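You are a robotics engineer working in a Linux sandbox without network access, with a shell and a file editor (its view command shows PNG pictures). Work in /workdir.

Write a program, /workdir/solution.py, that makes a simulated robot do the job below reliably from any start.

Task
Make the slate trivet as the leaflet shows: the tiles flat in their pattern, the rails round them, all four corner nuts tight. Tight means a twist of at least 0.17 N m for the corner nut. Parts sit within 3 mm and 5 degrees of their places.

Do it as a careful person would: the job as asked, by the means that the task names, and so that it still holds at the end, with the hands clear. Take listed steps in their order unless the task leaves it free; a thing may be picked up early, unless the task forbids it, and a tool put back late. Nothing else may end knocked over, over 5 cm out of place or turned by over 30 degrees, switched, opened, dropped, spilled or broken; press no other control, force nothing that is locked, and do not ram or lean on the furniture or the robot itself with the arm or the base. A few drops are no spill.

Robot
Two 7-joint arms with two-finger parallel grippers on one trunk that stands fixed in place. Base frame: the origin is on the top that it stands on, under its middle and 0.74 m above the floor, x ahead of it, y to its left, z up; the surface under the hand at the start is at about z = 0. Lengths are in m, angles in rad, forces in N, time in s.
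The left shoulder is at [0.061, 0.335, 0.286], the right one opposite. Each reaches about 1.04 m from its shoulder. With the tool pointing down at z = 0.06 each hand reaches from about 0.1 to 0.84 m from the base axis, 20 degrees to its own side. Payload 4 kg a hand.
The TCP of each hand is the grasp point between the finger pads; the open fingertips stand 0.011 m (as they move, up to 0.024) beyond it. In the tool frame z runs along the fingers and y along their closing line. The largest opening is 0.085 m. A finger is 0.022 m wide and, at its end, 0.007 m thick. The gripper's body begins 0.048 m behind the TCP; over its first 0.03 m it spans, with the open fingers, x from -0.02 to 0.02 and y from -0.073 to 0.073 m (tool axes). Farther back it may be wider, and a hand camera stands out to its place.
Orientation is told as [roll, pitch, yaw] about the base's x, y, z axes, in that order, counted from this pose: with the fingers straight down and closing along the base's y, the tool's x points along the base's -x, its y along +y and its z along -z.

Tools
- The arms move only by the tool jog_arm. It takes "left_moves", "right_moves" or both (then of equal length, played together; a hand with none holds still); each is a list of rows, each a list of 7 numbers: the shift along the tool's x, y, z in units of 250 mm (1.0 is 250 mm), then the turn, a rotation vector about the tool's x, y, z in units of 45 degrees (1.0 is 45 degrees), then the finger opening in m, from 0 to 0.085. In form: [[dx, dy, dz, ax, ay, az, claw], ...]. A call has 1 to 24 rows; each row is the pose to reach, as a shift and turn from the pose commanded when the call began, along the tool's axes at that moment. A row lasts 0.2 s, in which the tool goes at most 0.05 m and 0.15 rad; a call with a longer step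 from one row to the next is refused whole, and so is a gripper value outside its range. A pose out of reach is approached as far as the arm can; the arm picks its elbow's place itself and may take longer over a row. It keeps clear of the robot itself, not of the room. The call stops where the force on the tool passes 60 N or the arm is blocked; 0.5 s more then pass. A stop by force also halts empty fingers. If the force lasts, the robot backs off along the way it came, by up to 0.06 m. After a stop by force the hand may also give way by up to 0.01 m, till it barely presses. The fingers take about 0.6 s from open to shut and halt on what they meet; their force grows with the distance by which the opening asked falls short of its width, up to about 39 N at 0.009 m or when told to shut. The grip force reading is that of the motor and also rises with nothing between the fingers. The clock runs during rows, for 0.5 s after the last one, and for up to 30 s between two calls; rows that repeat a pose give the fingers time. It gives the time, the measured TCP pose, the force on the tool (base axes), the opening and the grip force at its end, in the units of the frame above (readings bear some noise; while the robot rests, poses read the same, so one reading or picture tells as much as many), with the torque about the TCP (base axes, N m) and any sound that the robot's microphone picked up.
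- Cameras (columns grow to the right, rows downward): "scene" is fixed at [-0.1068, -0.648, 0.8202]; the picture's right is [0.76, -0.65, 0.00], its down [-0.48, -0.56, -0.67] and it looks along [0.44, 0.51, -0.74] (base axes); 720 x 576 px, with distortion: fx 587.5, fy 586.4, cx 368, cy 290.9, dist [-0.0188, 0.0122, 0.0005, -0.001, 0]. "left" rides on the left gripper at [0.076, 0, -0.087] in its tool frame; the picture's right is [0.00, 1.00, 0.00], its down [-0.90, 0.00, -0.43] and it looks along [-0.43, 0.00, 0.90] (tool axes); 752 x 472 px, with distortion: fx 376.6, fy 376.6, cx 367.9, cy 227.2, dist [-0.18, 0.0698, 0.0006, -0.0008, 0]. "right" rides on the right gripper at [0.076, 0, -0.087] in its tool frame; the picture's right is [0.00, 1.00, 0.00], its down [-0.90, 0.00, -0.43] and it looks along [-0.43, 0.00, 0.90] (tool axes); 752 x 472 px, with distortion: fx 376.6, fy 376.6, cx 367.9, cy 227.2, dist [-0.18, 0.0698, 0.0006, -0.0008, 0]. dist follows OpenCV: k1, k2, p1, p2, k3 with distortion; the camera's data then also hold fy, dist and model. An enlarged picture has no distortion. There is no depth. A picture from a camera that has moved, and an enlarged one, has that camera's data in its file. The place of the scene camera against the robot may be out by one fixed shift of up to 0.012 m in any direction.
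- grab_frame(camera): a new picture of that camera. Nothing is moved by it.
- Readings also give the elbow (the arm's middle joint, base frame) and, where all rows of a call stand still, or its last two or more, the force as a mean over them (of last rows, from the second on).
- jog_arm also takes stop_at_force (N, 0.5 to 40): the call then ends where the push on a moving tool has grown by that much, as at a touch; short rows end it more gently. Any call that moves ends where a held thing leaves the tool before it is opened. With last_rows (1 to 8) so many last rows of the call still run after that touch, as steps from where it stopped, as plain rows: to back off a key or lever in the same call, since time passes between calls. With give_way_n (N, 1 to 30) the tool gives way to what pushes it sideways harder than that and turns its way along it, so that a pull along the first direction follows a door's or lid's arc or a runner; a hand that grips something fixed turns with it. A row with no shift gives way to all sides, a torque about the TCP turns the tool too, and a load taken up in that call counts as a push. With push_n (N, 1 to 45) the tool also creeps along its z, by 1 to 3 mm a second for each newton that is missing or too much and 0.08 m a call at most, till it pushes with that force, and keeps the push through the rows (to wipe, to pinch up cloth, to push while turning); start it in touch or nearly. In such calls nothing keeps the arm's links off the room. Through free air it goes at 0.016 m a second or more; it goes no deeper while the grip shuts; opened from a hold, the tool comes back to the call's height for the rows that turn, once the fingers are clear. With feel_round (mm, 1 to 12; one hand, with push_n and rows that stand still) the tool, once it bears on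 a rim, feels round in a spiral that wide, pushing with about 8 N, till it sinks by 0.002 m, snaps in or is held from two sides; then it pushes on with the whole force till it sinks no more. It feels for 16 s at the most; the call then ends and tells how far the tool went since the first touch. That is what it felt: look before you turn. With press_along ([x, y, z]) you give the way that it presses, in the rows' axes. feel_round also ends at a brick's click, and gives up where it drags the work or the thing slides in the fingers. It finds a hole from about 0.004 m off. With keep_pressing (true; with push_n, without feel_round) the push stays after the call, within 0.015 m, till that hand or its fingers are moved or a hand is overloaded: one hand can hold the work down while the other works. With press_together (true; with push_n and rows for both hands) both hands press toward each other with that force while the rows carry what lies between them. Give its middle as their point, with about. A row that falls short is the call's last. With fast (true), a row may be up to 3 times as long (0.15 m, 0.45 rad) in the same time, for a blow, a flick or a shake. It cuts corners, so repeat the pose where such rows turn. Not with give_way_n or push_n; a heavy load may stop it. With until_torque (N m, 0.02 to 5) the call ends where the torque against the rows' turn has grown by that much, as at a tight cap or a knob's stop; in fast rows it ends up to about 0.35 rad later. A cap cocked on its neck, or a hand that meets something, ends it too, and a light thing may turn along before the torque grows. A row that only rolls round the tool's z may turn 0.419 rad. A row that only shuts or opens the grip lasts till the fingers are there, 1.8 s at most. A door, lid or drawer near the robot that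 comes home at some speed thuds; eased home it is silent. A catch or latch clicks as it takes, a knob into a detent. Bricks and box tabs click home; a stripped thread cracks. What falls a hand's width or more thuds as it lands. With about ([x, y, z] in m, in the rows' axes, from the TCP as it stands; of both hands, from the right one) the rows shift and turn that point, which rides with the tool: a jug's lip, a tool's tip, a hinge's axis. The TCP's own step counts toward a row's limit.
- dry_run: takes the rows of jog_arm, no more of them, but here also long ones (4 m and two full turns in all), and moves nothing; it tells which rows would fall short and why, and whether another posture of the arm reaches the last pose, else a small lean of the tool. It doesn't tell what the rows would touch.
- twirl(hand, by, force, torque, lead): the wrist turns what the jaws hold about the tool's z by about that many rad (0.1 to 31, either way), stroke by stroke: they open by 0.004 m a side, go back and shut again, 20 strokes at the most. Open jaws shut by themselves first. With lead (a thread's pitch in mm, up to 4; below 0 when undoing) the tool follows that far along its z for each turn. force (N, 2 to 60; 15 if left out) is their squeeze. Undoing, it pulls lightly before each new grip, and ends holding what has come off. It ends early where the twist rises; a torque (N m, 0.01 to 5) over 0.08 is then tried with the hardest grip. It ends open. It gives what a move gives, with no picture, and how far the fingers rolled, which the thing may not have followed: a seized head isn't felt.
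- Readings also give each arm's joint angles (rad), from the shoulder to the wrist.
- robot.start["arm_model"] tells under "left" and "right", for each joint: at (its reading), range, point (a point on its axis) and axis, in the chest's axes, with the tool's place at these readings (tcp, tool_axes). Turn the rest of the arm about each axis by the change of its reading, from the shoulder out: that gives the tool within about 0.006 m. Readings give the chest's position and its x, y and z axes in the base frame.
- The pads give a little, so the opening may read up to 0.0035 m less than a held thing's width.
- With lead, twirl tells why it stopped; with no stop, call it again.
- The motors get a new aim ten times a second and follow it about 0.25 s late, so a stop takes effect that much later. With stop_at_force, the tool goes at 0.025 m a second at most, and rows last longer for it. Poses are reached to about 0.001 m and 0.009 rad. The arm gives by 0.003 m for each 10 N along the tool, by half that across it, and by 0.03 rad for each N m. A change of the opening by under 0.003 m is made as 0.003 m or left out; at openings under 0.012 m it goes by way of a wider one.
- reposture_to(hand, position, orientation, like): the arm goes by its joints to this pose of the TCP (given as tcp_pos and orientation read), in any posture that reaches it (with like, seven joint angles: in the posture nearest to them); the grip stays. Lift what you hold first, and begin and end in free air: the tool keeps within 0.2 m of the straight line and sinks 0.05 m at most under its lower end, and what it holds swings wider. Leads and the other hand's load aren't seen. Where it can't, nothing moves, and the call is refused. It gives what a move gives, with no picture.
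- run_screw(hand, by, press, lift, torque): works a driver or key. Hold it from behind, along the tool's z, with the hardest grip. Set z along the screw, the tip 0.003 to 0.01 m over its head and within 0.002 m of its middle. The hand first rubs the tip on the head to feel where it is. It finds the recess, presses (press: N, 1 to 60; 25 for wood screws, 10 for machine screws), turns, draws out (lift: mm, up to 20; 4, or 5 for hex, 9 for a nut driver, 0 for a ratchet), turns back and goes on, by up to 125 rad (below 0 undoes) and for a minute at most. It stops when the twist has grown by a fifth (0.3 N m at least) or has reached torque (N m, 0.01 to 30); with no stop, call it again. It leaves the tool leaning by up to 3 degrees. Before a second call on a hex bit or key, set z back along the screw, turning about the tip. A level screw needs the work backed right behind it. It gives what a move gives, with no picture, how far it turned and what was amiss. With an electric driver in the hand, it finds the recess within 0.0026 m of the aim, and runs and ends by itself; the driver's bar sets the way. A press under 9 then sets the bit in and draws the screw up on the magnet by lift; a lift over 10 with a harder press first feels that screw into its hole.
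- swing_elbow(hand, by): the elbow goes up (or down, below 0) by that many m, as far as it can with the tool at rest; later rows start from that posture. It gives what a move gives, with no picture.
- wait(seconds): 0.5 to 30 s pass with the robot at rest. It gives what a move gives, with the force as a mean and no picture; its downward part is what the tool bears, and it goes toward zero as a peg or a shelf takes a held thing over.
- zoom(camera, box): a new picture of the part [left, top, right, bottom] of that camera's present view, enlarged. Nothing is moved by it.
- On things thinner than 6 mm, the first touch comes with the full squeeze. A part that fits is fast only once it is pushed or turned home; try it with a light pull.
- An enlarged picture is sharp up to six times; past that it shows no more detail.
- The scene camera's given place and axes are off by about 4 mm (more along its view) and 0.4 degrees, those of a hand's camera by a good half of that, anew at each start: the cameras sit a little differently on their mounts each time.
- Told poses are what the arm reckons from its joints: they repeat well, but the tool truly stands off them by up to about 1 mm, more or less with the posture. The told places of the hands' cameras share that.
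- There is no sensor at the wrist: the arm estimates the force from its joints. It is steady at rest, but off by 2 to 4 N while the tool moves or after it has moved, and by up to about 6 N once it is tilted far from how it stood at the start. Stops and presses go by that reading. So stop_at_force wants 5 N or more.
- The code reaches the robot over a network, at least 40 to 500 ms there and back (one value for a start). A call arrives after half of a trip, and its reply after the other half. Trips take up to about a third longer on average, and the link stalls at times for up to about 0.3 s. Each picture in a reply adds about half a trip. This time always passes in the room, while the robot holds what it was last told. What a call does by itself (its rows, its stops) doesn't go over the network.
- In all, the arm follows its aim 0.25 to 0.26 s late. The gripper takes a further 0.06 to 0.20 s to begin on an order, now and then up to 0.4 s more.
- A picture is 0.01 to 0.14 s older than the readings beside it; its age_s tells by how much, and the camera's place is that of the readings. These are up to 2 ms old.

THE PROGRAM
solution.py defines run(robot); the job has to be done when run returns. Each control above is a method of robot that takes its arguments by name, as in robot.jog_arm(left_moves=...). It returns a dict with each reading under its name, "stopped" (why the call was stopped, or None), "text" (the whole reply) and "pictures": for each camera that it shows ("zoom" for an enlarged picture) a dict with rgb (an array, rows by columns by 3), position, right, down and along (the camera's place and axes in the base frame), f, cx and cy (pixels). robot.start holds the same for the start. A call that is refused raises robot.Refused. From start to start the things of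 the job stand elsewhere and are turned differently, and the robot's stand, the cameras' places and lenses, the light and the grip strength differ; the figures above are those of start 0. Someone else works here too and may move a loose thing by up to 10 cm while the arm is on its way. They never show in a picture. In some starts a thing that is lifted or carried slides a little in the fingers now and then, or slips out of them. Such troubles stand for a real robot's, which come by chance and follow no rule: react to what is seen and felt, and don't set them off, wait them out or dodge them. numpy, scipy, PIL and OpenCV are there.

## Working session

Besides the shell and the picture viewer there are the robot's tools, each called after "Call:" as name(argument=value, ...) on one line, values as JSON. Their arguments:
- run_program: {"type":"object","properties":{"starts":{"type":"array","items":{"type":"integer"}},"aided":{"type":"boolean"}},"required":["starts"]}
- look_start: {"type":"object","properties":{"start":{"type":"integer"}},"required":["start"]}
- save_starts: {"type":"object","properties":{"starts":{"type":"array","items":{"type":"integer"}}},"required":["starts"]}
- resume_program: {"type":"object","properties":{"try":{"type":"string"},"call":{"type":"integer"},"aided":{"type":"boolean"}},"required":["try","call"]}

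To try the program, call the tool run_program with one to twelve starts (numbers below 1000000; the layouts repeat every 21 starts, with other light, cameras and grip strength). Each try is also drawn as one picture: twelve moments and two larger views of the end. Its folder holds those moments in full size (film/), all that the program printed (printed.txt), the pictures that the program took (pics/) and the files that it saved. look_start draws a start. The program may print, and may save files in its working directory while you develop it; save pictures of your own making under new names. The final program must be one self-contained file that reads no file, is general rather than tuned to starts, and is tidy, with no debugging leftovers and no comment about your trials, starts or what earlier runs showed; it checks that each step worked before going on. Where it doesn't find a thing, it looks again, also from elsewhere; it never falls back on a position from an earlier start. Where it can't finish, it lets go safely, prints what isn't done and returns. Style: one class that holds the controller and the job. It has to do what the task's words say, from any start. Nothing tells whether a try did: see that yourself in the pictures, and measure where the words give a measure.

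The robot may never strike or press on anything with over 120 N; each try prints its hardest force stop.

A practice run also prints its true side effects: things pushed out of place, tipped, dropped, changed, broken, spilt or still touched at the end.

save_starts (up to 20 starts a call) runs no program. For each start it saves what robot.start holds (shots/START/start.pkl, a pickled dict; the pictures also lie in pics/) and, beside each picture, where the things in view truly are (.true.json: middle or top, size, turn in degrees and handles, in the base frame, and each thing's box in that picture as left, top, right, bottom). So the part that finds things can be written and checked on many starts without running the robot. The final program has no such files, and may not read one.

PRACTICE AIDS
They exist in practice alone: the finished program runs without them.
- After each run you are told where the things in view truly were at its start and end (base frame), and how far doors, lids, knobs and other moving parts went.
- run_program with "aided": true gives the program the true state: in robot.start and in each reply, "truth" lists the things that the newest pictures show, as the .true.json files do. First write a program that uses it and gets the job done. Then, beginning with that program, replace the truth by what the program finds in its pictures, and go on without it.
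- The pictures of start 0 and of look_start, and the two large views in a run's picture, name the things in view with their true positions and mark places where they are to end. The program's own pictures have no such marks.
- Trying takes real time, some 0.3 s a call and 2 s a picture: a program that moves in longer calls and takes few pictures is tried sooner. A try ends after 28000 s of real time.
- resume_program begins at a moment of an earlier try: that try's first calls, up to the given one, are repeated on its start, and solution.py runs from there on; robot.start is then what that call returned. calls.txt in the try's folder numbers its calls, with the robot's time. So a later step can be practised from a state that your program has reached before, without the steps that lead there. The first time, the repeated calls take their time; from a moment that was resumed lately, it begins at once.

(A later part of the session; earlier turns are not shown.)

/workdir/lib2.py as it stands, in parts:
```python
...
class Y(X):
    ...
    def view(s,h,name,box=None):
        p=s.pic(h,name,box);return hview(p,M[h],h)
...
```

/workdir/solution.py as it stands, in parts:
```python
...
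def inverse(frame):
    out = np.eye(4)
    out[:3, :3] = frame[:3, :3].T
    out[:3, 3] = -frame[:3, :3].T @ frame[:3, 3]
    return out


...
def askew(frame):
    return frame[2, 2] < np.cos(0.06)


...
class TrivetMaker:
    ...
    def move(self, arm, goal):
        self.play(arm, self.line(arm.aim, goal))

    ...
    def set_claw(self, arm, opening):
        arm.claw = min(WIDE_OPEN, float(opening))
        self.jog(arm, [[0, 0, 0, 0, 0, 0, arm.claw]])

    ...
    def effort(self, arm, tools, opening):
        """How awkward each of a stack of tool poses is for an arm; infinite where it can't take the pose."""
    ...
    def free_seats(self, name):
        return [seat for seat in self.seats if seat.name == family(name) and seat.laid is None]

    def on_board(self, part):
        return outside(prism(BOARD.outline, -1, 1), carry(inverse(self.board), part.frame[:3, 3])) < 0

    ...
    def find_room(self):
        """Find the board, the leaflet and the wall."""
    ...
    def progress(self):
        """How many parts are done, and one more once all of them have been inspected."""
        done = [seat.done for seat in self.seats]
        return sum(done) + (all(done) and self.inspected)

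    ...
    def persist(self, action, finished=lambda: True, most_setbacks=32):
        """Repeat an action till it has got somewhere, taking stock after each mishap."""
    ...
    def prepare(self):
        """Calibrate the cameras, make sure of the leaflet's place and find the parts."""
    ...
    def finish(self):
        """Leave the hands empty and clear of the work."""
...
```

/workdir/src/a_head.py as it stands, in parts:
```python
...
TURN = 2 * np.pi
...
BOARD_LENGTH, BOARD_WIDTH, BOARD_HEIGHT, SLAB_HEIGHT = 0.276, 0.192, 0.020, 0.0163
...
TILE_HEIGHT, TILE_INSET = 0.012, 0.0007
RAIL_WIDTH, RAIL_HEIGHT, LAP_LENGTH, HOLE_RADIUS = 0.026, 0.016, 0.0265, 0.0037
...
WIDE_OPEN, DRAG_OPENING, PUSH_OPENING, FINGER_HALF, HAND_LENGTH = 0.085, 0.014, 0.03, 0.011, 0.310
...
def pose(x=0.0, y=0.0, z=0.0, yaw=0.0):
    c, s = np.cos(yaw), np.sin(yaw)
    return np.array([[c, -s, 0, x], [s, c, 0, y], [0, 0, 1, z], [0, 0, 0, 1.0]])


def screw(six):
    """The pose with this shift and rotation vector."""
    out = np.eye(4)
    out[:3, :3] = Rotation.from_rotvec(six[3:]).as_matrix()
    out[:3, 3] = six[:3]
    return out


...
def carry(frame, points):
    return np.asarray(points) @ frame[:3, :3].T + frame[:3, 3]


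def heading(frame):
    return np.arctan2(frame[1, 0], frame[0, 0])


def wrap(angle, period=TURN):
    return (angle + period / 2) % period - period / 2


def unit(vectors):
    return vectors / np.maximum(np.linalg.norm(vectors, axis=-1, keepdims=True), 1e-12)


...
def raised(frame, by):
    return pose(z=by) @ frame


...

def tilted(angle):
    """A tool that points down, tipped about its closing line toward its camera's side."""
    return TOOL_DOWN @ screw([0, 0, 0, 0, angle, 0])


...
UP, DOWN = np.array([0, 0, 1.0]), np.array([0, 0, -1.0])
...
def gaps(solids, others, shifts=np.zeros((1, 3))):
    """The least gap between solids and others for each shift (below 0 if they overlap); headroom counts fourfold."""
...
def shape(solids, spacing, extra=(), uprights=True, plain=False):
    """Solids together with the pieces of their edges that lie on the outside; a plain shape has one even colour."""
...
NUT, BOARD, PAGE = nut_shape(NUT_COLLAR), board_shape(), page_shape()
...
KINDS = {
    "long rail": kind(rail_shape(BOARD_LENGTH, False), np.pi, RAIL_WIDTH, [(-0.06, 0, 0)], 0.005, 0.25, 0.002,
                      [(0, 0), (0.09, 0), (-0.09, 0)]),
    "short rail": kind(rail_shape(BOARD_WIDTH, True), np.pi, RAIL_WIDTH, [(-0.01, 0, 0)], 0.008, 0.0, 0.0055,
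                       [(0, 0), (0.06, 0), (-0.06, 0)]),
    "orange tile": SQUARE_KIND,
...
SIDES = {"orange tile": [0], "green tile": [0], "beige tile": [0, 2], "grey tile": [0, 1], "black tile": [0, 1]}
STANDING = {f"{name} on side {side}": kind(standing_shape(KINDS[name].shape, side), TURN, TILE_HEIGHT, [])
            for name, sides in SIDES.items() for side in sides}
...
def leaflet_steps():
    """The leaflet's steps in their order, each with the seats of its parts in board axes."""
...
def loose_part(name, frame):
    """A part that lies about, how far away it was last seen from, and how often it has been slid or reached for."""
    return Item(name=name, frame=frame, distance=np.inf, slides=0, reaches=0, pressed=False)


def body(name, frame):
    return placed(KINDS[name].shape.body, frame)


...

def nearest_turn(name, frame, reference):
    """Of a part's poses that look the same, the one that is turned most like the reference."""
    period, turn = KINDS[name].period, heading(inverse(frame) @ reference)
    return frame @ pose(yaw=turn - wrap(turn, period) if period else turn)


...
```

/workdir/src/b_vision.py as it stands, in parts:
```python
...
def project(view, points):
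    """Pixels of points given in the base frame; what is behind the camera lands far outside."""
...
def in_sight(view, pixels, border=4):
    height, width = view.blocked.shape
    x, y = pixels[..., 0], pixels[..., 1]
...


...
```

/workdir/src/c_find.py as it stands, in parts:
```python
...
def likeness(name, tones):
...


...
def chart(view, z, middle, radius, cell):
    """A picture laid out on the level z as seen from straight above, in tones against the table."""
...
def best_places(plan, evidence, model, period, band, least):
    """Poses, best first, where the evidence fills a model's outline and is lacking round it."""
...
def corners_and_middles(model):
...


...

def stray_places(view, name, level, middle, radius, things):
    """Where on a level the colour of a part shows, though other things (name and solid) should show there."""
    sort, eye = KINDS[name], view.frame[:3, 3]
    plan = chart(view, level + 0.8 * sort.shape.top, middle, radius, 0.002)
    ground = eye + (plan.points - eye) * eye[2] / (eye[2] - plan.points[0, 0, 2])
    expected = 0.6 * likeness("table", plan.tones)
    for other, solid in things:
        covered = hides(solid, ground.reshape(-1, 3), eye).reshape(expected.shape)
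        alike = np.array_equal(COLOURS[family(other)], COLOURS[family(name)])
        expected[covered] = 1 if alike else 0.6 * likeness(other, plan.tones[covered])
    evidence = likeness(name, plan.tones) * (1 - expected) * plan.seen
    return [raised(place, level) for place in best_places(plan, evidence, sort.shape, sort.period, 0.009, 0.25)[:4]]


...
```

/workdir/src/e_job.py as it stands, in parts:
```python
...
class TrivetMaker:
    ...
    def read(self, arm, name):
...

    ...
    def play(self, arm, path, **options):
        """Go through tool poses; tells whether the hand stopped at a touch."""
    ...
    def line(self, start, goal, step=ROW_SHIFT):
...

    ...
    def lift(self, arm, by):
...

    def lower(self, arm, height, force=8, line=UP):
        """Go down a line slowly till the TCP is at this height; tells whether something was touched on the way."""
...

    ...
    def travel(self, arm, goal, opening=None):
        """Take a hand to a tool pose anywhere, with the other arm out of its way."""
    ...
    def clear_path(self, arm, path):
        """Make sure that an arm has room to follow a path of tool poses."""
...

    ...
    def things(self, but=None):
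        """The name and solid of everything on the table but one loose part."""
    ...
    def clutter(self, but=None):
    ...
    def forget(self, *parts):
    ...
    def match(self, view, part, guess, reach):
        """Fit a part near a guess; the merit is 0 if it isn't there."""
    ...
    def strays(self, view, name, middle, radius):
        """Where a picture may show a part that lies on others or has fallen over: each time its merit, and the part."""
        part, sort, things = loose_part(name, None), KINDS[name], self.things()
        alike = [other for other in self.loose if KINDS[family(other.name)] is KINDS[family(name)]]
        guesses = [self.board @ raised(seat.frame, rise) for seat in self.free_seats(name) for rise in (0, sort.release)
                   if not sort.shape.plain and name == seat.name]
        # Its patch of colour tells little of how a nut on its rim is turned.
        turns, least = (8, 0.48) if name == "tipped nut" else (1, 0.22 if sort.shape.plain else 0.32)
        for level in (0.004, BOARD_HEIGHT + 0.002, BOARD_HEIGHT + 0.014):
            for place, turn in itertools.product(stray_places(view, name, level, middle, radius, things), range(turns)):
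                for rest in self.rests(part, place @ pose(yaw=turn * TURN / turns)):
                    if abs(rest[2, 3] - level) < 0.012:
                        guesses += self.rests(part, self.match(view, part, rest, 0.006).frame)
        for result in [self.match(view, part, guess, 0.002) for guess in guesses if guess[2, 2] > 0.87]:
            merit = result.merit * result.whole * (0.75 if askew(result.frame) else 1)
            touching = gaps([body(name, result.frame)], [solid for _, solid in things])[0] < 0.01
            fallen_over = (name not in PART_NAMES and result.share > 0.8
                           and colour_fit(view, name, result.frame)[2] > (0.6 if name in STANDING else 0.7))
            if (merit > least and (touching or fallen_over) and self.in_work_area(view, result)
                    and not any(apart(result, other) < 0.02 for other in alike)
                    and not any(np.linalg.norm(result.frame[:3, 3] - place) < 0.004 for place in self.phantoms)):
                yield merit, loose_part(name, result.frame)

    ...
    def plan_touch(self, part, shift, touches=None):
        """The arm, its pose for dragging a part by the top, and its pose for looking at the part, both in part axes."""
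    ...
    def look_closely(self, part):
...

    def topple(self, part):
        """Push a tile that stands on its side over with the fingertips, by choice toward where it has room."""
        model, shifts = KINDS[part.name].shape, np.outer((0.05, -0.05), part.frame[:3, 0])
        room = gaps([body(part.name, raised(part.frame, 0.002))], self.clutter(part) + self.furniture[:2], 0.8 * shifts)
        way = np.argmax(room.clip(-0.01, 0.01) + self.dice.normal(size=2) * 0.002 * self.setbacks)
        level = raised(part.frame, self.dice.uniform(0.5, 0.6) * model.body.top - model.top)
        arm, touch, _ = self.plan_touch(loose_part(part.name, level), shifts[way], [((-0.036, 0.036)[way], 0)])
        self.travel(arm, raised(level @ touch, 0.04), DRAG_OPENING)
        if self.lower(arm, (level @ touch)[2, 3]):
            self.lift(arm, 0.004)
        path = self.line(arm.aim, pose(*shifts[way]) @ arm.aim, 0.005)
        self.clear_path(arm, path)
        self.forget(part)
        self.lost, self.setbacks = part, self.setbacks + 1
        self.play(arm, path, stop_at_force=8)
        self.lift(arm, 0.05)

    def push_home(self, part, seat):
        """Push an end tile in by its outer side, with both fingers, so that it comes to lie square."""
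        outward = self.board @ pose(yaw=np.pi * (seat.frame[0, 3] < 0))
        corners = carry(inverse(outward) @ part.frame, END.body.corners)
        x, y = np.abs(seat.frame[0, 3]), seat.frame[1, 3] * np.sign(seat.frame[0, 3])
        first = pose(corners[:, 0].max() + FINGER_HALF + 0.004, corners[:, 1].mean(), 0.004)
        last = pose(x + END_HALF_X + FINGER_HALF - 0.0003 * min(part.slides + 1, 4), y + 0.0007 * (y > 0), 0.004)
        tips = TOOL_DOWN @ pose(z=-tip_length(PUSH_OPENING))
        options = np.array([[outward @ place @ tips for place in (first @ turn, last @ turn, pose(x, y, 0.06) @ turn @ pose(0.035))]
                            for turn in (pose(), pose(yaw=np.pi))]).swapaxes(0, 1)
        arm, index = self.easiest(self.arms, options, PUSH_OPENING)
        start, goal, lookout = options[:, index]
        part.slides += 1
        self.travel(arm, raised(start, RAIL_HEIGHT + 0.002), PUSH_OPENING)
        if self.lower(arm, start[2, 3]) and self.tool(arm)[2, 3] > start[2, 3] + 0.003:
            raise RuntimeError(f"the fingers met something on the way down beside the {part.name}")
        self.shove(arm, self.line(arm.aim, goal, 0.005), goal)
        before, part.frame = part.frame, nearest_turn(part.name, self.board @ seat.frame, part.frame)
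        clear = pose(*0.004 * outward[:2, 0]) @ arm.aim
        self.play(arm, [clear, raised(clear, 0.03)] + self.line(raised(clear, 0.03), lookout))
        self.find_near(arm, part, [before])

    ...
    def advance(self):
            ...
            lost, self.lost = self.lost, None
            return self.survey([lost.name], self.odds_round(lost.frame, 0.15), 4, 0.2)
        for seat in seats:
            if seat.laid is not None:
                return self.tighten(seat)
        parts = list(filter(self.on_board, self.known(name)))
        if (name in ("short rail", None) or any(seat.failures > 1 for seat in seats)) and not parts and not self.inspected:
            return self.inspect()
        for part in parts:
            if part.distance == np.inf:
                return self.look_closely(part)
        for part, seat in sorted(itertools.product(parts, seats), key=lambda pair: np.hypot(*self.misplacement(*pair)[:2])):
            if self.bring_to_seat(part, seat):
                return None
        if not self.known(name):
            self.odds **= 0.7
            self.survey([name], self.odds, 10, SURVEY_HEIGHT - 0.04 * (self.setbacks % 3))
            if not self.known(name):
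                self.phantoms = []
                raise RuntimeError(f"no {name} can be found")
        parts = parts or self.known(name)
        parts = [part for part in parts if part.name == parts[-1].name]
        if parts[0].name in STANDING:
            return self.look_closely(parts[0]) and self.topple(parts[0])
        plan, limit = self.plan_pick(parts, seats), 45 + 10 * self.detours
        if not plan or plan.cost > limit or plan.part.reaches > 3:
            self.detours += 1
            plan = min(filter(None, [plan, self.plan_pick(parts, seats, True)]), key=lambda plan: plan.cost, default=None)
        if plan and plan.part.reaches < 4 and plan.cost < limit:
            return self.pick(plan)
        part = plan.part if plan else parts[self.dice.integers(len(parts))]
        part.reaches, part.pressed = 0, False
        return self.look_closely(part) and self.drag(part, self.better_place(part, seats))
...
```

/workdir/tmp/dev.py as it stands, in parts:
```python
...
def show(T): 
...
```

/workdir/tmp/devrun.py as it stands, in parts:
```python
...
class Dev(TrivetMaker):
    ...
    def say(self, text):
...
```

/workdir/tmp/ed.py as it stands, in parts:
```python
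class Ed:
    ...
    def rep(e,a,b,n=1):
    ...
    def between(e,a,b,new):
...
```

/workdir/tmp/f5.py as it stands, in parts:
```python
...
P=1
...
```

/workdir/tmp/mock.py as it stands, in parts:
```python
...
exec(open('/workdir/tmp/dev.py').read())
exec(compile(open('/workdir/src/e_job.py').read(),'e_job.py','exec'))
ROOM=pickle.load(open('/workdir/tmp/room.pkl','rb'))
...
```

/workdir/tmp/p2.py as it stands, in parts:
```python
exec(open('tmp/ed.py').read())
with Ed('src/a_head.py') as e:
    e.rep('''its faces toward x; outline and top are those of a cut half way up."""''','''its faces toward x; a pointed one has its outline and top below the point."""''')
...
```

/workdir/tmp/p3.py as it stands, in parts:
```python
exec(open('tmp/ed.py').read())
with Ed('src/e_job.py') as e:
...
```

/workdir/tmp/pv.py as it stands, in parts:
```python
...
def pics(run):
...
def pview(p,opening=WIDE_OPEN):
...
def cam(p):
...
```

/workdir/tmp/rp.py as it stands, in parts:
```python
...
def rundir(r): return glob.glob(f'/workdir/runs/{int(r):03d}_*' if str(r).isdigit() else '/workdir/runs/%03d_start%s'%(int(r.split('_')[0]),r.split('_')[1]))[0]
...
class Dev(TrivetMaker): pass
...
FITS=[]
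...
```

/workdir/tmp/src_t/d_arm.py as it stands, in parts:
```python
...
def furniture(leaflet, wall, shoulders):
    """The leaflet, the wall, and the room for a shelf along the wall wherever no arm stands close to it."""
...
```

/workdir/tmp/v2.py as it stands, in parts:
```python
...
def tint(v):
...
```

View /workdir/tmp/a.png

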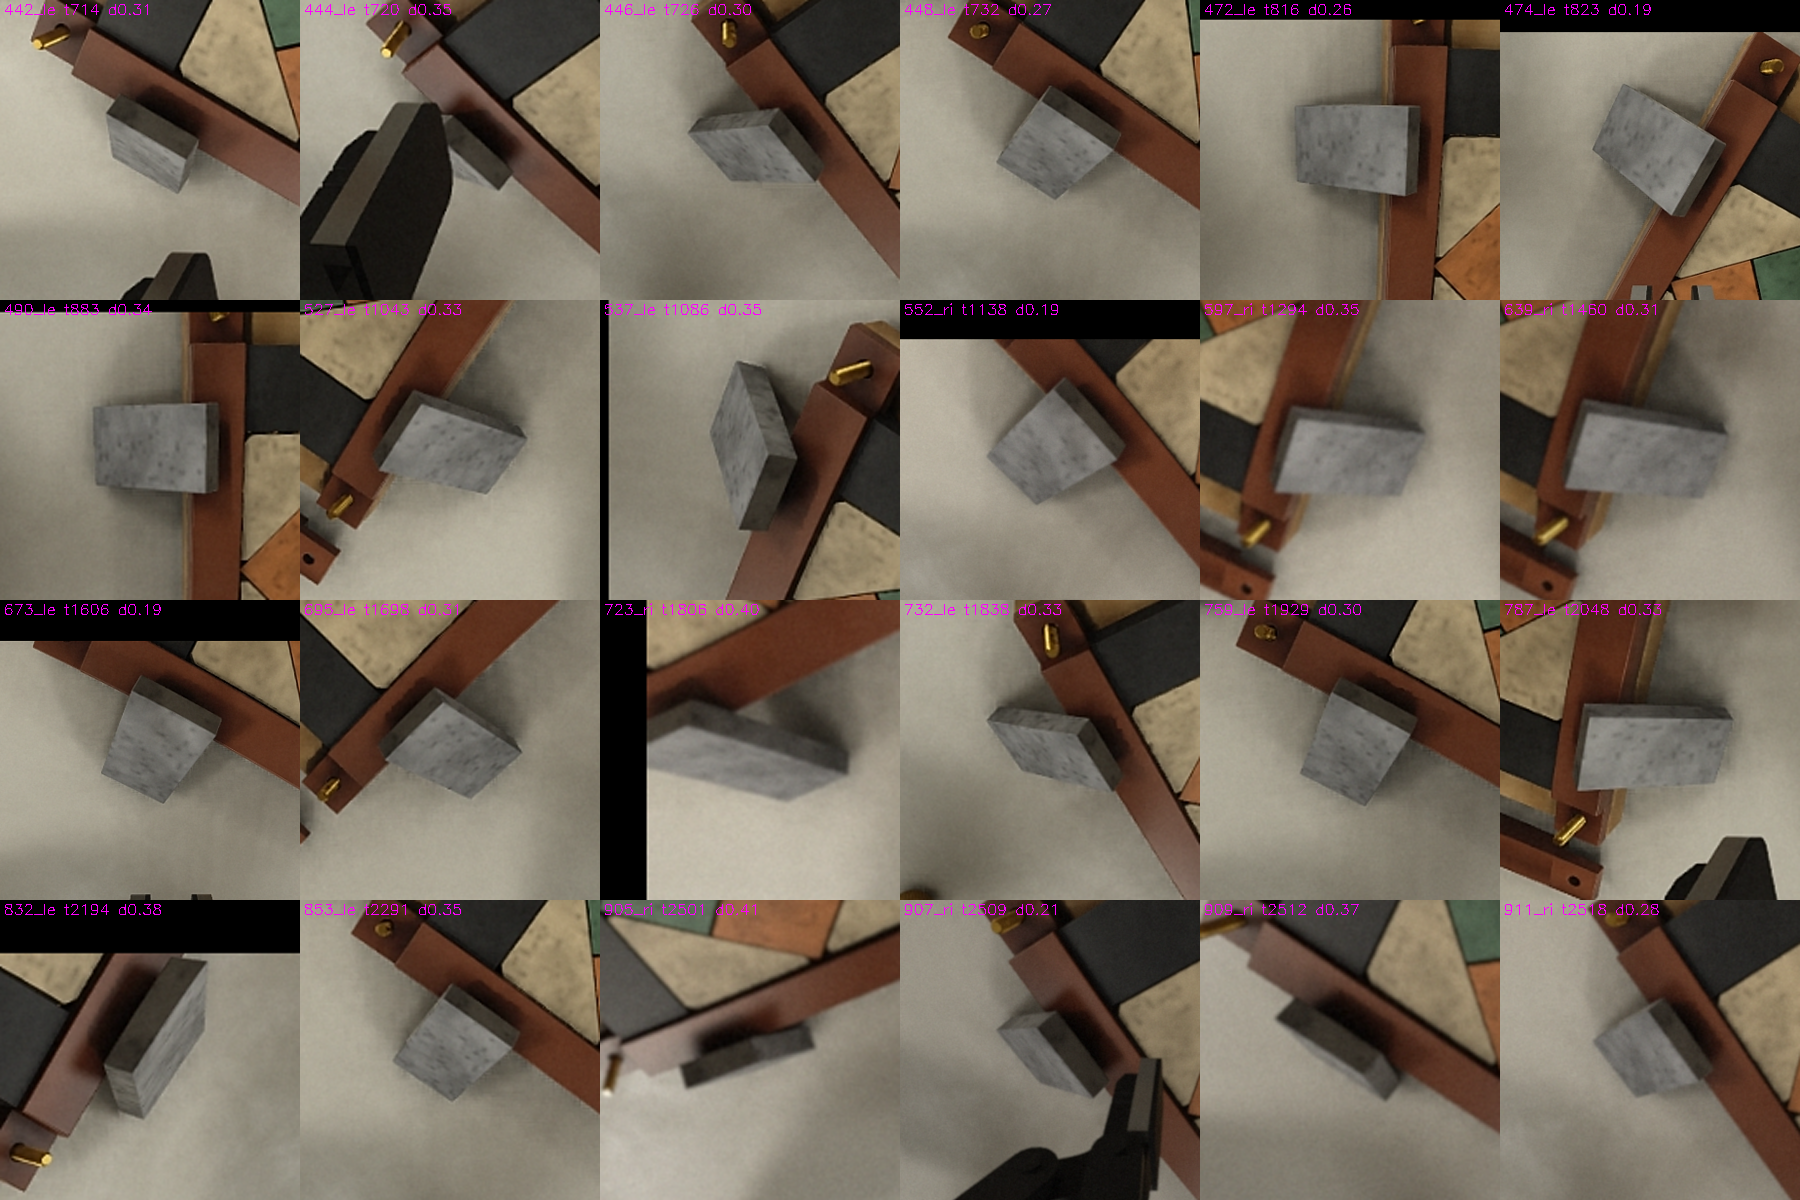

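```bash
cd /workdir && export OMP_NUM_THREADS=1 OPENBLAS_NUM_THREADS=1; cat tmp/ed.py; cat > tmp/e41.py <<'EOF'
exec(open('tmp/ed.py').read())
with Ed('src/a_head.py') as e:
    e.rep('''def tilted(angle):''','''def steep(frame):
    return frame[2, 2] < np.cos(0.5)


def tilted(angle):''')
    e.rep('''def nearest_turn(name, frame, reference):''','''def leaning_poses(name):
    """Poses, in board axes, in which a tile reaches from the table to a side of the board or of a long rail on it."""
    sort, poses = KINDS[name], []
    corners, sides = sort.shape.body.corners, [(BOARD_LENGTH, BOARD_WIDTH, 0), (BOARD_WIDTH, BOARD_LENGTH, RAIL_HEIGHT)] * 2
    for quarter, (depth, length, height) in enumerate(sides):
        edges = np.array([pose(yaw=quarter * np.pi / 2) @ pose(depth / 2, y) for y in np.arange(-length / 2, length / 2, 0.006)])
        for lean, spin in itertools.product(np.arange(0.3, 1.4, 0.13), np.arange(0, sort.period - 0.01, TURN / 32)):
            frame = screw([0, 0, height, 0, lean, 0]) @ pose(yaw=spin)
            inmost, _, drop = carry(frame, corners).min(0) + BOARD_HEIGHT * UP
            frame = pose(min(drop / np.tan(lean), -inmost), 0, -drop) @ frame
            if frame[0, 3] > -0.005:
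                poses.append(edges @ frame)
    return np.vstack(poses)


def nearest_turn(name, frame, reference):''')
with Ed('src/c_find.py') as e:
    e.rep('''def stray_places(view, name, level, middle, radius, things):
    """Where on a level the colour of a part shows, though other things (name and solid) should show there."""
    sort, eye = KINDS[name], view.frame[:3, 3]
    plan = chart(view, level + 0.8 * sort.shape.top, middle, radius, 0.002)
    ground = eye + (plan.points - eye) * eye[2] / (eye[2] - plan.points[0, 0, 2])
''','''def stray_colour(view, name, z, middle, radius, things):
    """A chart, and where on it the colour of a part shows though other things (name and solid) should show there."""
    plan, eye = chart(view, z, middle, radius, 0.002), view.frame[:3, 3]
    ground = eye + (plan.points - eye) * eye[2] / (eye[2] - z)
''')
    e.rep('''    evidence = likeness(name, plan.tones) * (1 - expected) * plan.seen
    return [raised(place, level) for place in best_places(plan, evidence, sort.shape, sort.period, 0.009, 0.25)[:4]]
''','''    return plan, likeness(name, plan.tones) * (1 - expected) * plan.seen


def stray_places(view, name, level, middle, radius, things):
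    """The likeliest poses in which a part lies on a level."""
    sort = KINDS[name]
    plan, evidence = stray_colour(view, name, level + 0.8 * sort.shape.top, middle, radius, things)
    return [raised(place, level) for place in best_places(plan, evidence, sort.shape, sort.period, 0.009, 0.25)[:4]]


def leaning_places(view, name, board, things):
    """The likeliest poses in which a tile leans on the board."""
    plan, evidence = stray_colour(view, name, BOARD_HEIGHT, board[:2, 3], 0.25, things)
    frames, eye, rim_points = board @ leaning_poses(name), view.frame[:3, 3], np.vstack(corners_and_middles(KINDS[name].shape))
    frames, scores = frames[(unit(eye - frames[:, :3, 3]) * frames[:, :3, 2]).sum(1) > 0.3], 0
    for share, weight in ((0.45, 0.4), (0.85, 0.6), (1.25, -1)):
        rays = (frames @ np.c_[share * rim_points, np.tile((TILE_HEIGHT, 1), (len(rim_points), 1))].T).swapaxes(1, 2)[..., :3] - eye
        cells = (eye + rays * (BOARD_HEIGHT - eye[2]) / rays[..., 2:] - plan.points[0, 0]) / plan.cell
        scores = scores + weight * ndimage.map_coordinates(evidence, (cells[..., 1], cells[..., 0]), order=1).mean(1)
    return [frames[index] for index in np.argsort(-scores)[:8] if scores[index] > 0.25]
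''')
with Ed('src/e_job.py') as e:
    e.rep('''        for result in [self.match(view, part, guess, 0.002) for guess in guesses if guess[2, 2] > 0.87]:
''','''        guesses = [guess for guess in guesses if not steep(guess)]
        if name in SIDES:
            guesses += [self.match(view, part, place, 0.004).frame for place in leaning_places(view, name, self.board, things)]
        for result in [self.match(view, part, guess, 0.002) for guess in guesses]:
''')
    e.between('''    def topple(self, part):''','''    def push_home(self, part, seat):''','''    def knock_over(self, part, start, shifts):
        """Bring the fingertips down to a point behind a tile, and push gently through these shifts from there."""
        below = loose_part(part.name, pose(*start - KINDS[part.name].shape.top * UP))
        arm, touch, _ = self.plan_touch(below, shifts[-1], [(0, 0)])
        self.travel(arm, raised(below.frame @ touch, 0.04), DRAG_OPENING)
        if self.lower(arm, (below.frame @ touch)[2, 3]):
            self.lift(arm, 0.004)
        corners = [arm.aim] + [pose(*shift) @ arm.aim for shift in shifts]
        path = [tool for first, last in zip(corners, corners[1:]) for tool in self.line(first, last, 0.005)]
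        self.clear_path(arm, path)
        self.forget(part)
        self.lost, self.setbacks = part, self.setbacks + 1
        self.play(arm, path, stop_at_force=8)
        self.lift(arm, 0.05)

    def topple(self, part):
        """Push a tile that stands on its side over, by choice toward where it has room."""
        ways = np.outer((1, -1), part.frame[:3, 0])
        room = gaps([body(part.name, raised(part.frame, 0.002))], self.clutter(part) + self.furniture[:2], 0.04 * ways)
        way = ways[np.argmax(room.clip(-0.01, 0.01) + self.dice.normal(size=2) * 0.002 * self.setbacks)]
        height = self.dice.uniform(0.5, 0.6) * KINDS[part.name].shape.body.top
        self.knock_over(part, part.frame[:3, 3] - 0.036 * way + height * UP, [0.05 * way])

    def sweep_off(self, part):
        """Push a tile that leans on the board off it from behind, and stroke it down flat."""
        facing = np.arctan2(part.frame[1, 2], part.frame[0, 2])
        outward = pose(yaw=facing - wrap(facing - heading(self.board), np.pi / 2))[:3, 0]
        corners = body(part.name, part.frame).corners
        start = np.average(corners, 0, np.exp(corners[:, 2] / 0.004)) - 0.035 * outward
        start[2] = BOARD_HEIGHT + RAIL_HEIGHT + 0.0025
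        clear = (((carry(self.board, BOARD.body.corners) - start) @ outward).max() + 0.022) * outward
        self.knock_over(part, start, [clear, clear + 0.035 * outward + (TILE_HEIGHT + 0.001 - start[2]) * UP])

''')
    e.rep('''        if parts[0].name in STANDING:
            return self.look_closely(parts[0]) and self.topple(parts[0])
''','''        for part in parts:
            if part.name in STANDING:
                return self.look_closely(part) and self.topple(part)
            if part.name in SIDES and steep(part.frame):
                return self.look_closely(part) and self.sweep_off(part)
''')
EOF
python tmp/e41.py && diff src/e_job.py src_bak_040/e_job.py | head -120
cat > tmp/t16.py <<'EOF'
exec(open('/workdir/tmp/pv.py').read())
import time
run='40_124';P=np.array([0.308,0.169,0.028]);ims=[]
g=[float(l.split()[1]) for l in open(rundir(run)+'/calls.txt') if 'grab_frame' in l]
F=[p for p in pics(run) if not os.path.basename(p).startswith('000')]
j=Dev.__new__(Dev);j.steps=leaflet_steps();j.seats=sum(j.steps,[]);j.loose=[];j.phantoms=[]
j.board=pose(0.421,0.105,0.02,-np.pi/2);j.wall=pose(3,0,0,-np.pi/2)
for s in j.seats:
    if s.name not in('short rail','nut','grey tile'): s.laid=s.place
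print([len(leaning_poses(n)) for n in SIDES])
n=0
for t,p in zip(g,F):
    if t<707: continue
    c=cam(p);u=project(c,P)
    if not in_sight(c,u,30): continue
    d=np.linalg.norm(c.frame[:3,3]-P)
    if d>0.42: continue
    v=pview(p);v.usual_light=v.tint[0];t0=time.time()
    L=leaning_places(v,'grey tile',j.board,j.things());t1=time.time()
    found=[x for x in j.strays(v,'grey tile',P[:2],0.03) if np.linalg.norm(x[1].frame[:3,3]-P)<0.03];FITS.clear()
    b=max(found,key=lambda x:x[0],default=None)
    print(os.path.basename(p)[:8],'d%.2f'%d,len(L),'%.1fs %.1fs'%(t1-t0,time.time()-t1),L and (show(L[0]),round(np.degrees(np.arccos(L[0][2,2])))),'|',b and ('%.2f'%b[0],show(b[1].frame),round(np.degrees(np.arccos(b[1].frame[2,2])))))
EOF
python tmp/t16.py
```

```text
class Ed:
    def __init__(e,f): e.f='/workdir/'+f;e.s=open(e.f).read()
    def __enter__(e): return e
    def __exit__(e,t,*a):
        if t is None: open(e.f,'w').write(e.s)
    def rep(e,a,b,n=1):
        assert e.s.count(a)>=1 and (n==0 or e.s.count(a)==n),(a,e.s.count(a))
        e.s=e.s.replace(a,b)
    def between(e,a,b,new):
        i=e.s.index(a);j=e.s.index(b,i);e.s=e.s[:i]+new+e.s[j:]
400,403c400
<         guesses = [guess for guess in guesses if not steep(guess)]
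<         if name in SIDES:
<             guesses += [self.match(view, part, place, 0.004).frame for place in leaning_places(view, name, self.board, things)]
<         for result in [self.match(view, part, guess, 0.002) for guess in guesses]:
---
>         for result in [self.match(view, part, guess, 0.002) for guess in guesses if guess[2, 2] > 0.87]:
977,982c974,982
<     def knock_over(self, part, start, shifts):
<         """Bring the fingertips down to a point behind a tile, and push gently through these shifts from there."""
<         below = loose_part(part.name, pose(*start - KINDS[part.name].shape.top * UP))
<         arm, touch, _ = self.plan_touch(below, shifts[-1], [(0, 0)])
<         self.travel(arm, raised(below.frame @ touch, 0.04), DRAG_OPENING)
<         if self.lower(arm, (below.frame @ touch)[2, 3]):
---
>     def topple(self, part):
>         """Push a tile that stands on its side over with the fingertips, by choice toward where it has room."""
>         model, shifts = KINDS[part.name].shape, np.outer((0.05, -0.05), part.frame[:3, 0])
>         room = gaps([body(part.name, raised(part.frame, 0.002))], self.clutter(part) + self.furniture[:2], 0.8 * shifts)
>         way = np.argmax(room.clip(-0.01, 0.01) + self.dice.normal(size=2) * 0.002 * self.setbacks)
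>         level = raised(part.frame, self.dice.uniform(0.5, 0.6) * model.body.top - model.top)
>         arm, touch, _ = self.plan_touch(loose_part(part.name, level), shifts[way], [((-0.036, 0.036)[way], 0)])
>         self.travel(arm, raised(level @ touch, 0.04), DRAG_OPENING)
>         if self.lower(arm, (level @ touch)[2, 3]):
984,985c984
<         corners = [arm.aim] + [pose(*shift) @ arm.aim for shift in shifts]
<         path = [tool for first, last in zip(corners, corners[1:]) for tool in self.line(first, last, 0.005)]
---
>         path = self.line(arm.aim, pose(*shifts[way]) @ arm.aim, 0.005)
992,1009d990
<     def topple(self, part):
<         """Push a tile that stands on its side over, by choice toward where it has room."""
<         ways = np.outer((1, -1), part.frame[:3, 0])
<         room = gaps([body(part.name, raised(part.frame, 0.002))], self.clutter(part) + self.furniture[:2], 0.04 * ways)
<         way = ways[np.argmax(room.clip(-0.01, 0.01) + self.dice.normal(size=2) * 0.002 * self.setbacks)]
<         height = self.dice.uniform(0.5, 0.6) * KINDS[part.name].shape.body.top
<         self.knock_over(part, part.frame[:3, 3] - 0.036 * way + height * UP, [0.05 * way])
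< 
<     def sweep_off(self, part):
<         """Push a tile that leans on the board off it from behind, and stroke it down flat."""
<         facing = np.arctan2(part.frame[1, 2], part.frame[0, 2])
<         outward = pose(yaw=facing - wrap(facing - heading(self.board), np.pi / 2))[:3, 0]
<         corners = body(part.name, part.frame).corners
<         start = np.average(corners, 0, np.exp(corners[:, 2] / 0.004)) - 0.035 * outward
<         start[2] = BOARD_HEIGHT + RAIL_HEIGHT + 0.0025
<         clear = (((carry(self.board, BOARD.body.corners) - start) @ outward).max() + 0.022) * outward
<         self.knock_over(part, start, [clear, clear + 0.035 * outward + (TILE_HEIGHT + 0.001 - start[2]) * UP])
< 
1207,1211c1188,1189
<         for part in parts:
<             if part.name in STANDING:
<                 return self.look_closely(part) and self.topple(part)
<             if part.name in SIDES and steep(part.frame):
<                 return self.look_closely(part) and self.sweep_off(part)
---
>         if parts[0].name in STANDING:
>             return self.look_closely(parts[0]) and self.topple(parts[0])
[10848, 10848, 39040, 19392, 19392]
442_left d0.31 1 0.2s 0.3s ('[310.4 165.0 23.9 | 38.99 -7.13 -81.28]', 40) | None
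444_left d0.35 0 0.2s 0.2s [] | None
446_left d0.30 8 0.2s 0.6s ('[317.1 171.0 27.5 | 46.43 -8.20 -82.27]', 47) | ('0.55', '[314.7 171.2 25.3 | 42.52 0.27 -90.28]', 43)
448_left d0.27 8 0.2s 0.6s ('[314.8 171.0 25.1 | 46.98 0.00 -90.00]', 47) | ('0.47', '[314.6 169.3 25.2 | 42.49 0.18 -90.29]', 42)
472_left d0.26 8 0.2s 0.7s ('[321.9 171.0 30.3 | 61.88 0.00 -90.00]', 62) | ('0.47', '[312.7 171.2 25.5 | 42.20 -0.01 -90.20]', 42)
474_left d0.19 8 0.2s 0.8s ('[314.8 171.0 25.1 | 46.98 0.00 -90.00]', 47) | ('0.48', '[311.7 171.5 24.5 | 42.06 -0.09 -90.29]', 42)
490_left d0.34 8 0.2s 0.7s ('[314.8 171.0 25.1 | 46.98 0.00 -90.00]', 47) | ('0.55', '[312.7 171.3 25.3 | 42.07 -0.24 -90.37]', 42)
527_left d0.33 8 0.2s 0.8s ('[314.8 165.0 25.1 | 46.98 0.00 -90.00]', 47) | ('0.59', '[312.6 166.3 23.5 | 42.49 -0.22 -90.21]', 42)
537_left d0.35 8 0.2s 0.6s ('[310.4 177.0 23.9 | 38.99 -7.13 -81.28]', 40) | ('0.52', '[312.2 173.4 25.7 | 42.08 -0.15 -90.19]', 42)
552_righ d0.19 8 0.2s 0.6s ('[314.8 171.0 25.1 | 46.98 0.00 -90.00]', 47) | ('0.44', '[311.8 170.1 26.9 | 42.09 0.08 -90.20]', 42)
597_righ d0.35 8 0.2s 0.7s ('[314.8 171.0 25.1 | 46.98 0.00 -90.00]', 47) | ('0.53', '[312.4 169.6 26.0 | 41.83 0.33 -89.91]', 42)
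639_righ d0.31 8 0.2s 0.7s ('[310.4 165.0 23.9 | 38.99 -7.13 -81.28]', 40) | ('0.51', '[312.6 169.8 25.9 | 41.75 0.23 -89.81]', 42)
673_left d0.19 8 0.2s 0.7s ('[317.1 165.0 27.5 | 46.43 8.20 -97.73]', 47) | ('0.54', '[314.2 168.4 24.8 | 42.44 0.12 -90.20]', 42)
695_left d0.31 8 0.2s 0.7s ('[314.8 165.0 25.1 | 46.98 0.00 -90.00]', 47) | ('0.60', '[312.7 166.8 23.8 | 42.57 -0.07 -90.22]', 43)
723_righ d0.40 8 0.2s 0.6s ('[310.4 171.0 23.9 | 38.99 -7.13 -81.28]', 40) | ('0.43', '[311.9 173.2 24.0 | 41.99 0.05 -89.45]', 42)
732_left d0.33 8 0.2s 0.7s ('[314.8 171.0 25.1 | 46.98 0.00 -90.00]', 47) | ('0.50', '[314.2 171.7 24.5 | 42.45 0.07 -90.29]', 42)
759_left d0.30 8 0.2s 0.6s ('[317.1 165.0 27.5 | 46.43 8.20 -97.73]', 47) | ('0.53', '[314.5 169.0 25.2 | 42.53 0.33 -90.20]', 43)
787_left d0.33 8 0.2s 0.7s ('[314.8 165.0 25.1 | 46.98 0.00 -90.00]', 47) | ('0.56', '[311.2 165.5 24.3 | 42.50 -0.49 -90.24]', 42)
832_left d0.38 0 0.2s 0.2s [] | None
853_left d0.35 8 0.2s 0.6s ('[314.8 171.0 25.1 | 46.98 0.00 -90.00]', 47) | ('0.46', '[314.6 169.9 25.0 | 42.44 0.19 -90.18]', 42)
905_righ d0.41 0 0.2s 0.2s [] | None
907_righ d0.21 5 0.2s 0.4s ('[310.4 171.0 23.9 | 38.99 7.13 -98.72]', 40) | ('0.27', '[308.8 167.6 22.3 | 41.57 0.02 -90.44]', 42)
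909_righ d0.37 0 0.2s 0.2s [] | None
911_righ d0.28 8 0.2s 0.6s ('[310.4 171.0 23.9 | 38.99 7.13 -98.72]', 40) | ('0.39', '[311.2 169.5 25.4 | 41.83 -0.13 -90.17]', 42)
920_left d0.26 8 0.2s 0.6s ('[310.4 165.0 23.9 | 38.99 -7.13 -81.28]', 40) | ('0.53', '[310.9 167.3 24.6 | 42.54 -0.24 -90.20]', 43)
922_left d0.34 8 0.2s 0.8s ('[314.8 165.0 25.1 | 46.98 0.00 -90.00]', 47) | ('0.56', '[311.9 167.0 22.9 | 43.14 0.19 -90.26]', 43)
954_righ d0.39 8 0.2s 0.6s ('[314.8 165.0 25.1 | 46.98 0.00 -90.00]', 47) | ('0.51', '[312.2 169.5 26.1 | 42.12 0.52 -89.72]', 42)
980_left d0.37 2 0.2s 0.3s ('[307.8 165.0 21.8 | 39.53 0.00 -90.00]', 40) | ('0.57', '[308.9 166.9 22.9 | 40.67 -1.02 -89.91]', 41)
1012_lef d0.26 8 0.2s 0.6s ('[314.8 171.0 25.1 | 46.98 0.00 -90.00]', 47) | ('0.59', '[313.1 170.7 24.8 | 41.98 0.26 -90.23]', 42)
1042_lef d0.36 8 0.2s 0.6s ('[314.8 171.0 25.1 | 46.98 0.00 -90.00]', 47) | ('0.58', '[314.6 170.7 24.9 | 42.41 0.48 -90.17]', 42)
1059_rig d0.41 8 0.2s 0.7s ('[310.4 165.0 23.9 | 38.99 7.13 -98.72]', 40) | ('0.53', '[312.2 170.1 26.7 | 42.16 0.39 -90.15]', 42)
1099_rig d0.40 8 0.2s 0.7s ('[324.4 171.0 33.4 | 76.78 0.00 -90.00]', 77) | ('0.35', '[320.8 173.8 28.9 | 54.64 9.66 -97.48]', 55)
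1136_lef d0.36 8 0.2s 0.6s ('[307.8 165.0 21.8 | 39.53 0.00 -90.00]', 40) | ('0.56', '[309.2 167.0 23.3 | 42.00 -0.52 -90.14]', 42)
1171_lef d0.27 8 0.2s 0.8s ('[310.4 165.0 23.9 | 38.99 -7.13 -81.28]', 40) | ('0.58', '[310.3 167.4 23.5 | 42.35 -0.26 -90.28]', 42)
1173_lef d0.35 5 0.2s 0.6s ('[314.8 165.0 25.1 | 46.98 0.00 -90.00]', 47) | ('0.56', '[311.9 166.7 22.5 | 42.98 -0.19 -90.29]', 43)
1249_rig d0.34 8 0.2s 0.8s ('[314.8 171.0 25.1 | 46.98 0.00 -90.00]', 47) | ('0.54', '[312.4 169.7 25.4 | 41.96 0.23 -89.83]', 42)
```

```bash
cd /workdir && cat build.sh; cat > tmp/devlean.py <<'EOF'
exec(open('/workdir/tmp/devrun.py').read().split("def run(robot)")[0])


class Lean(Dev):
    drops = None

    def truth(self, name):
        out = []
        for thing in self.readings.get("truth", []):
            if name.split()[0] in str(thing.get("name")):
                out.append({k: v for k, v in thing.items() if k in ("name", "middle", "top", "centre")})
        return out

    def deliver(self, arm, due):
        name = arm.load.name
        key = (name, len(self.free_seats(name)))
        if self.drops is None:
            self.drops = set()
        if not name.endswith("tile") or key in self.drops:
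            return super().deliver(arm, due)
        self.drops.add(key)
        frames = []
        for _ in range(60):
            if self.dice.random() < 0.85:
                x, y = self.dice.uniform(-0.085, 0.085), self.dice.choice([-1, 1]) * (BOARD_WIDTH / 2 + self.dice.uniform(0.002, 0.012))
            else:
                y, x = self.dice.uniform(-0.04, 0.04), self.dice.choice([-1, 1]) * (BOARD_LENGTH / 2 + self.dice.uniform(0.002, 0.01))
            frames.append(self.board @ pose(x, y, RAIL_HEIGHT + self.dice.uniform(0.004, 0.02), self.dice.uniform(0, TURN)))
        frames = np.array(frames)
        tools = frames @ arm.load.grip
        costs = self.effort(arm, np.stack([tools, raised(tools, 0.06)]), 0.085).max(0)
        good = np.flatnonzero(costs < costs.min() + 6)
        frame = frames[good[0]]
        self.travel(arm, raised(frame @ arm.load.grip, 0.04))
        self.move(arm, frame @ arm.load.grip)
        arm.load = None
        self.set_claw(arm, 0.085)
        self.lift(arm, 0.06)
        self.lost = Item(name=name, frame=frame)
        self.say(f"DROPPED {name} at {(inverse(self.board) @ frame)[:3, 3].round(3)}")

    def describe(self, part):
        return f"{part.name} {(inverse(self.board) @ part.frame)[:3, 3].round(3)} lean {np.degrees(np.arccos(min(1, part.frame[2, 2]))):.0f}"

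    def sweep_off(self, part):
        self.say("SWEEP " + self.describe(part))
        return super().sweep_off(part)

    def topple(self, part):
        self.say("TOPPLE " + self.describe(part))
        return super().topple(part)

    def pick(self, plan):
        self.say("pick " + self.describe(plan.part))
        return super().pick(plan)

    def drag(self, part, shift):
        if not self.on_board(part) or askew(part.frame):
            self.say(f"drag {self.describe(part)} by {shift.round(3)}")
        return super().drag(part, shift)

    def work(self):
        try:
            self.find_room()
            self.prepare()
            while (reached := self.progress()) < 14:
                self.persist(self.advance, lambda: self.progress() > reached, 9)
        except self.troubles as reason:
            self.say(f"giving up: {reason}")
        self.finish()
        self.say("END")


def run(robot):
    Lean(robot).work()
EOF
./build.sh tmp/devlean.py && tail -5 solution.py
```

```text
#!/bin/bash
# usage: build.sh [extra dev file]
cd /workdir
python - "$@" <<'P'
import glob,sys
parts=[open(f).read().rstrip('\n') for f in sorted(glob.glob('src/[a-e]_*.py'))]+[open(f).read().rstrip('\n') for f in sys.argv[1:]]
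open('solution.py','w').write('\n\n\n'.join(parts)+'\n')
P
python -c "import ast;ast.parse(open('solution.py').read())" && wc -l solution.py
2529 solution.py
        self.say("END")


def run(robot):
    Lean(robot).work()
```

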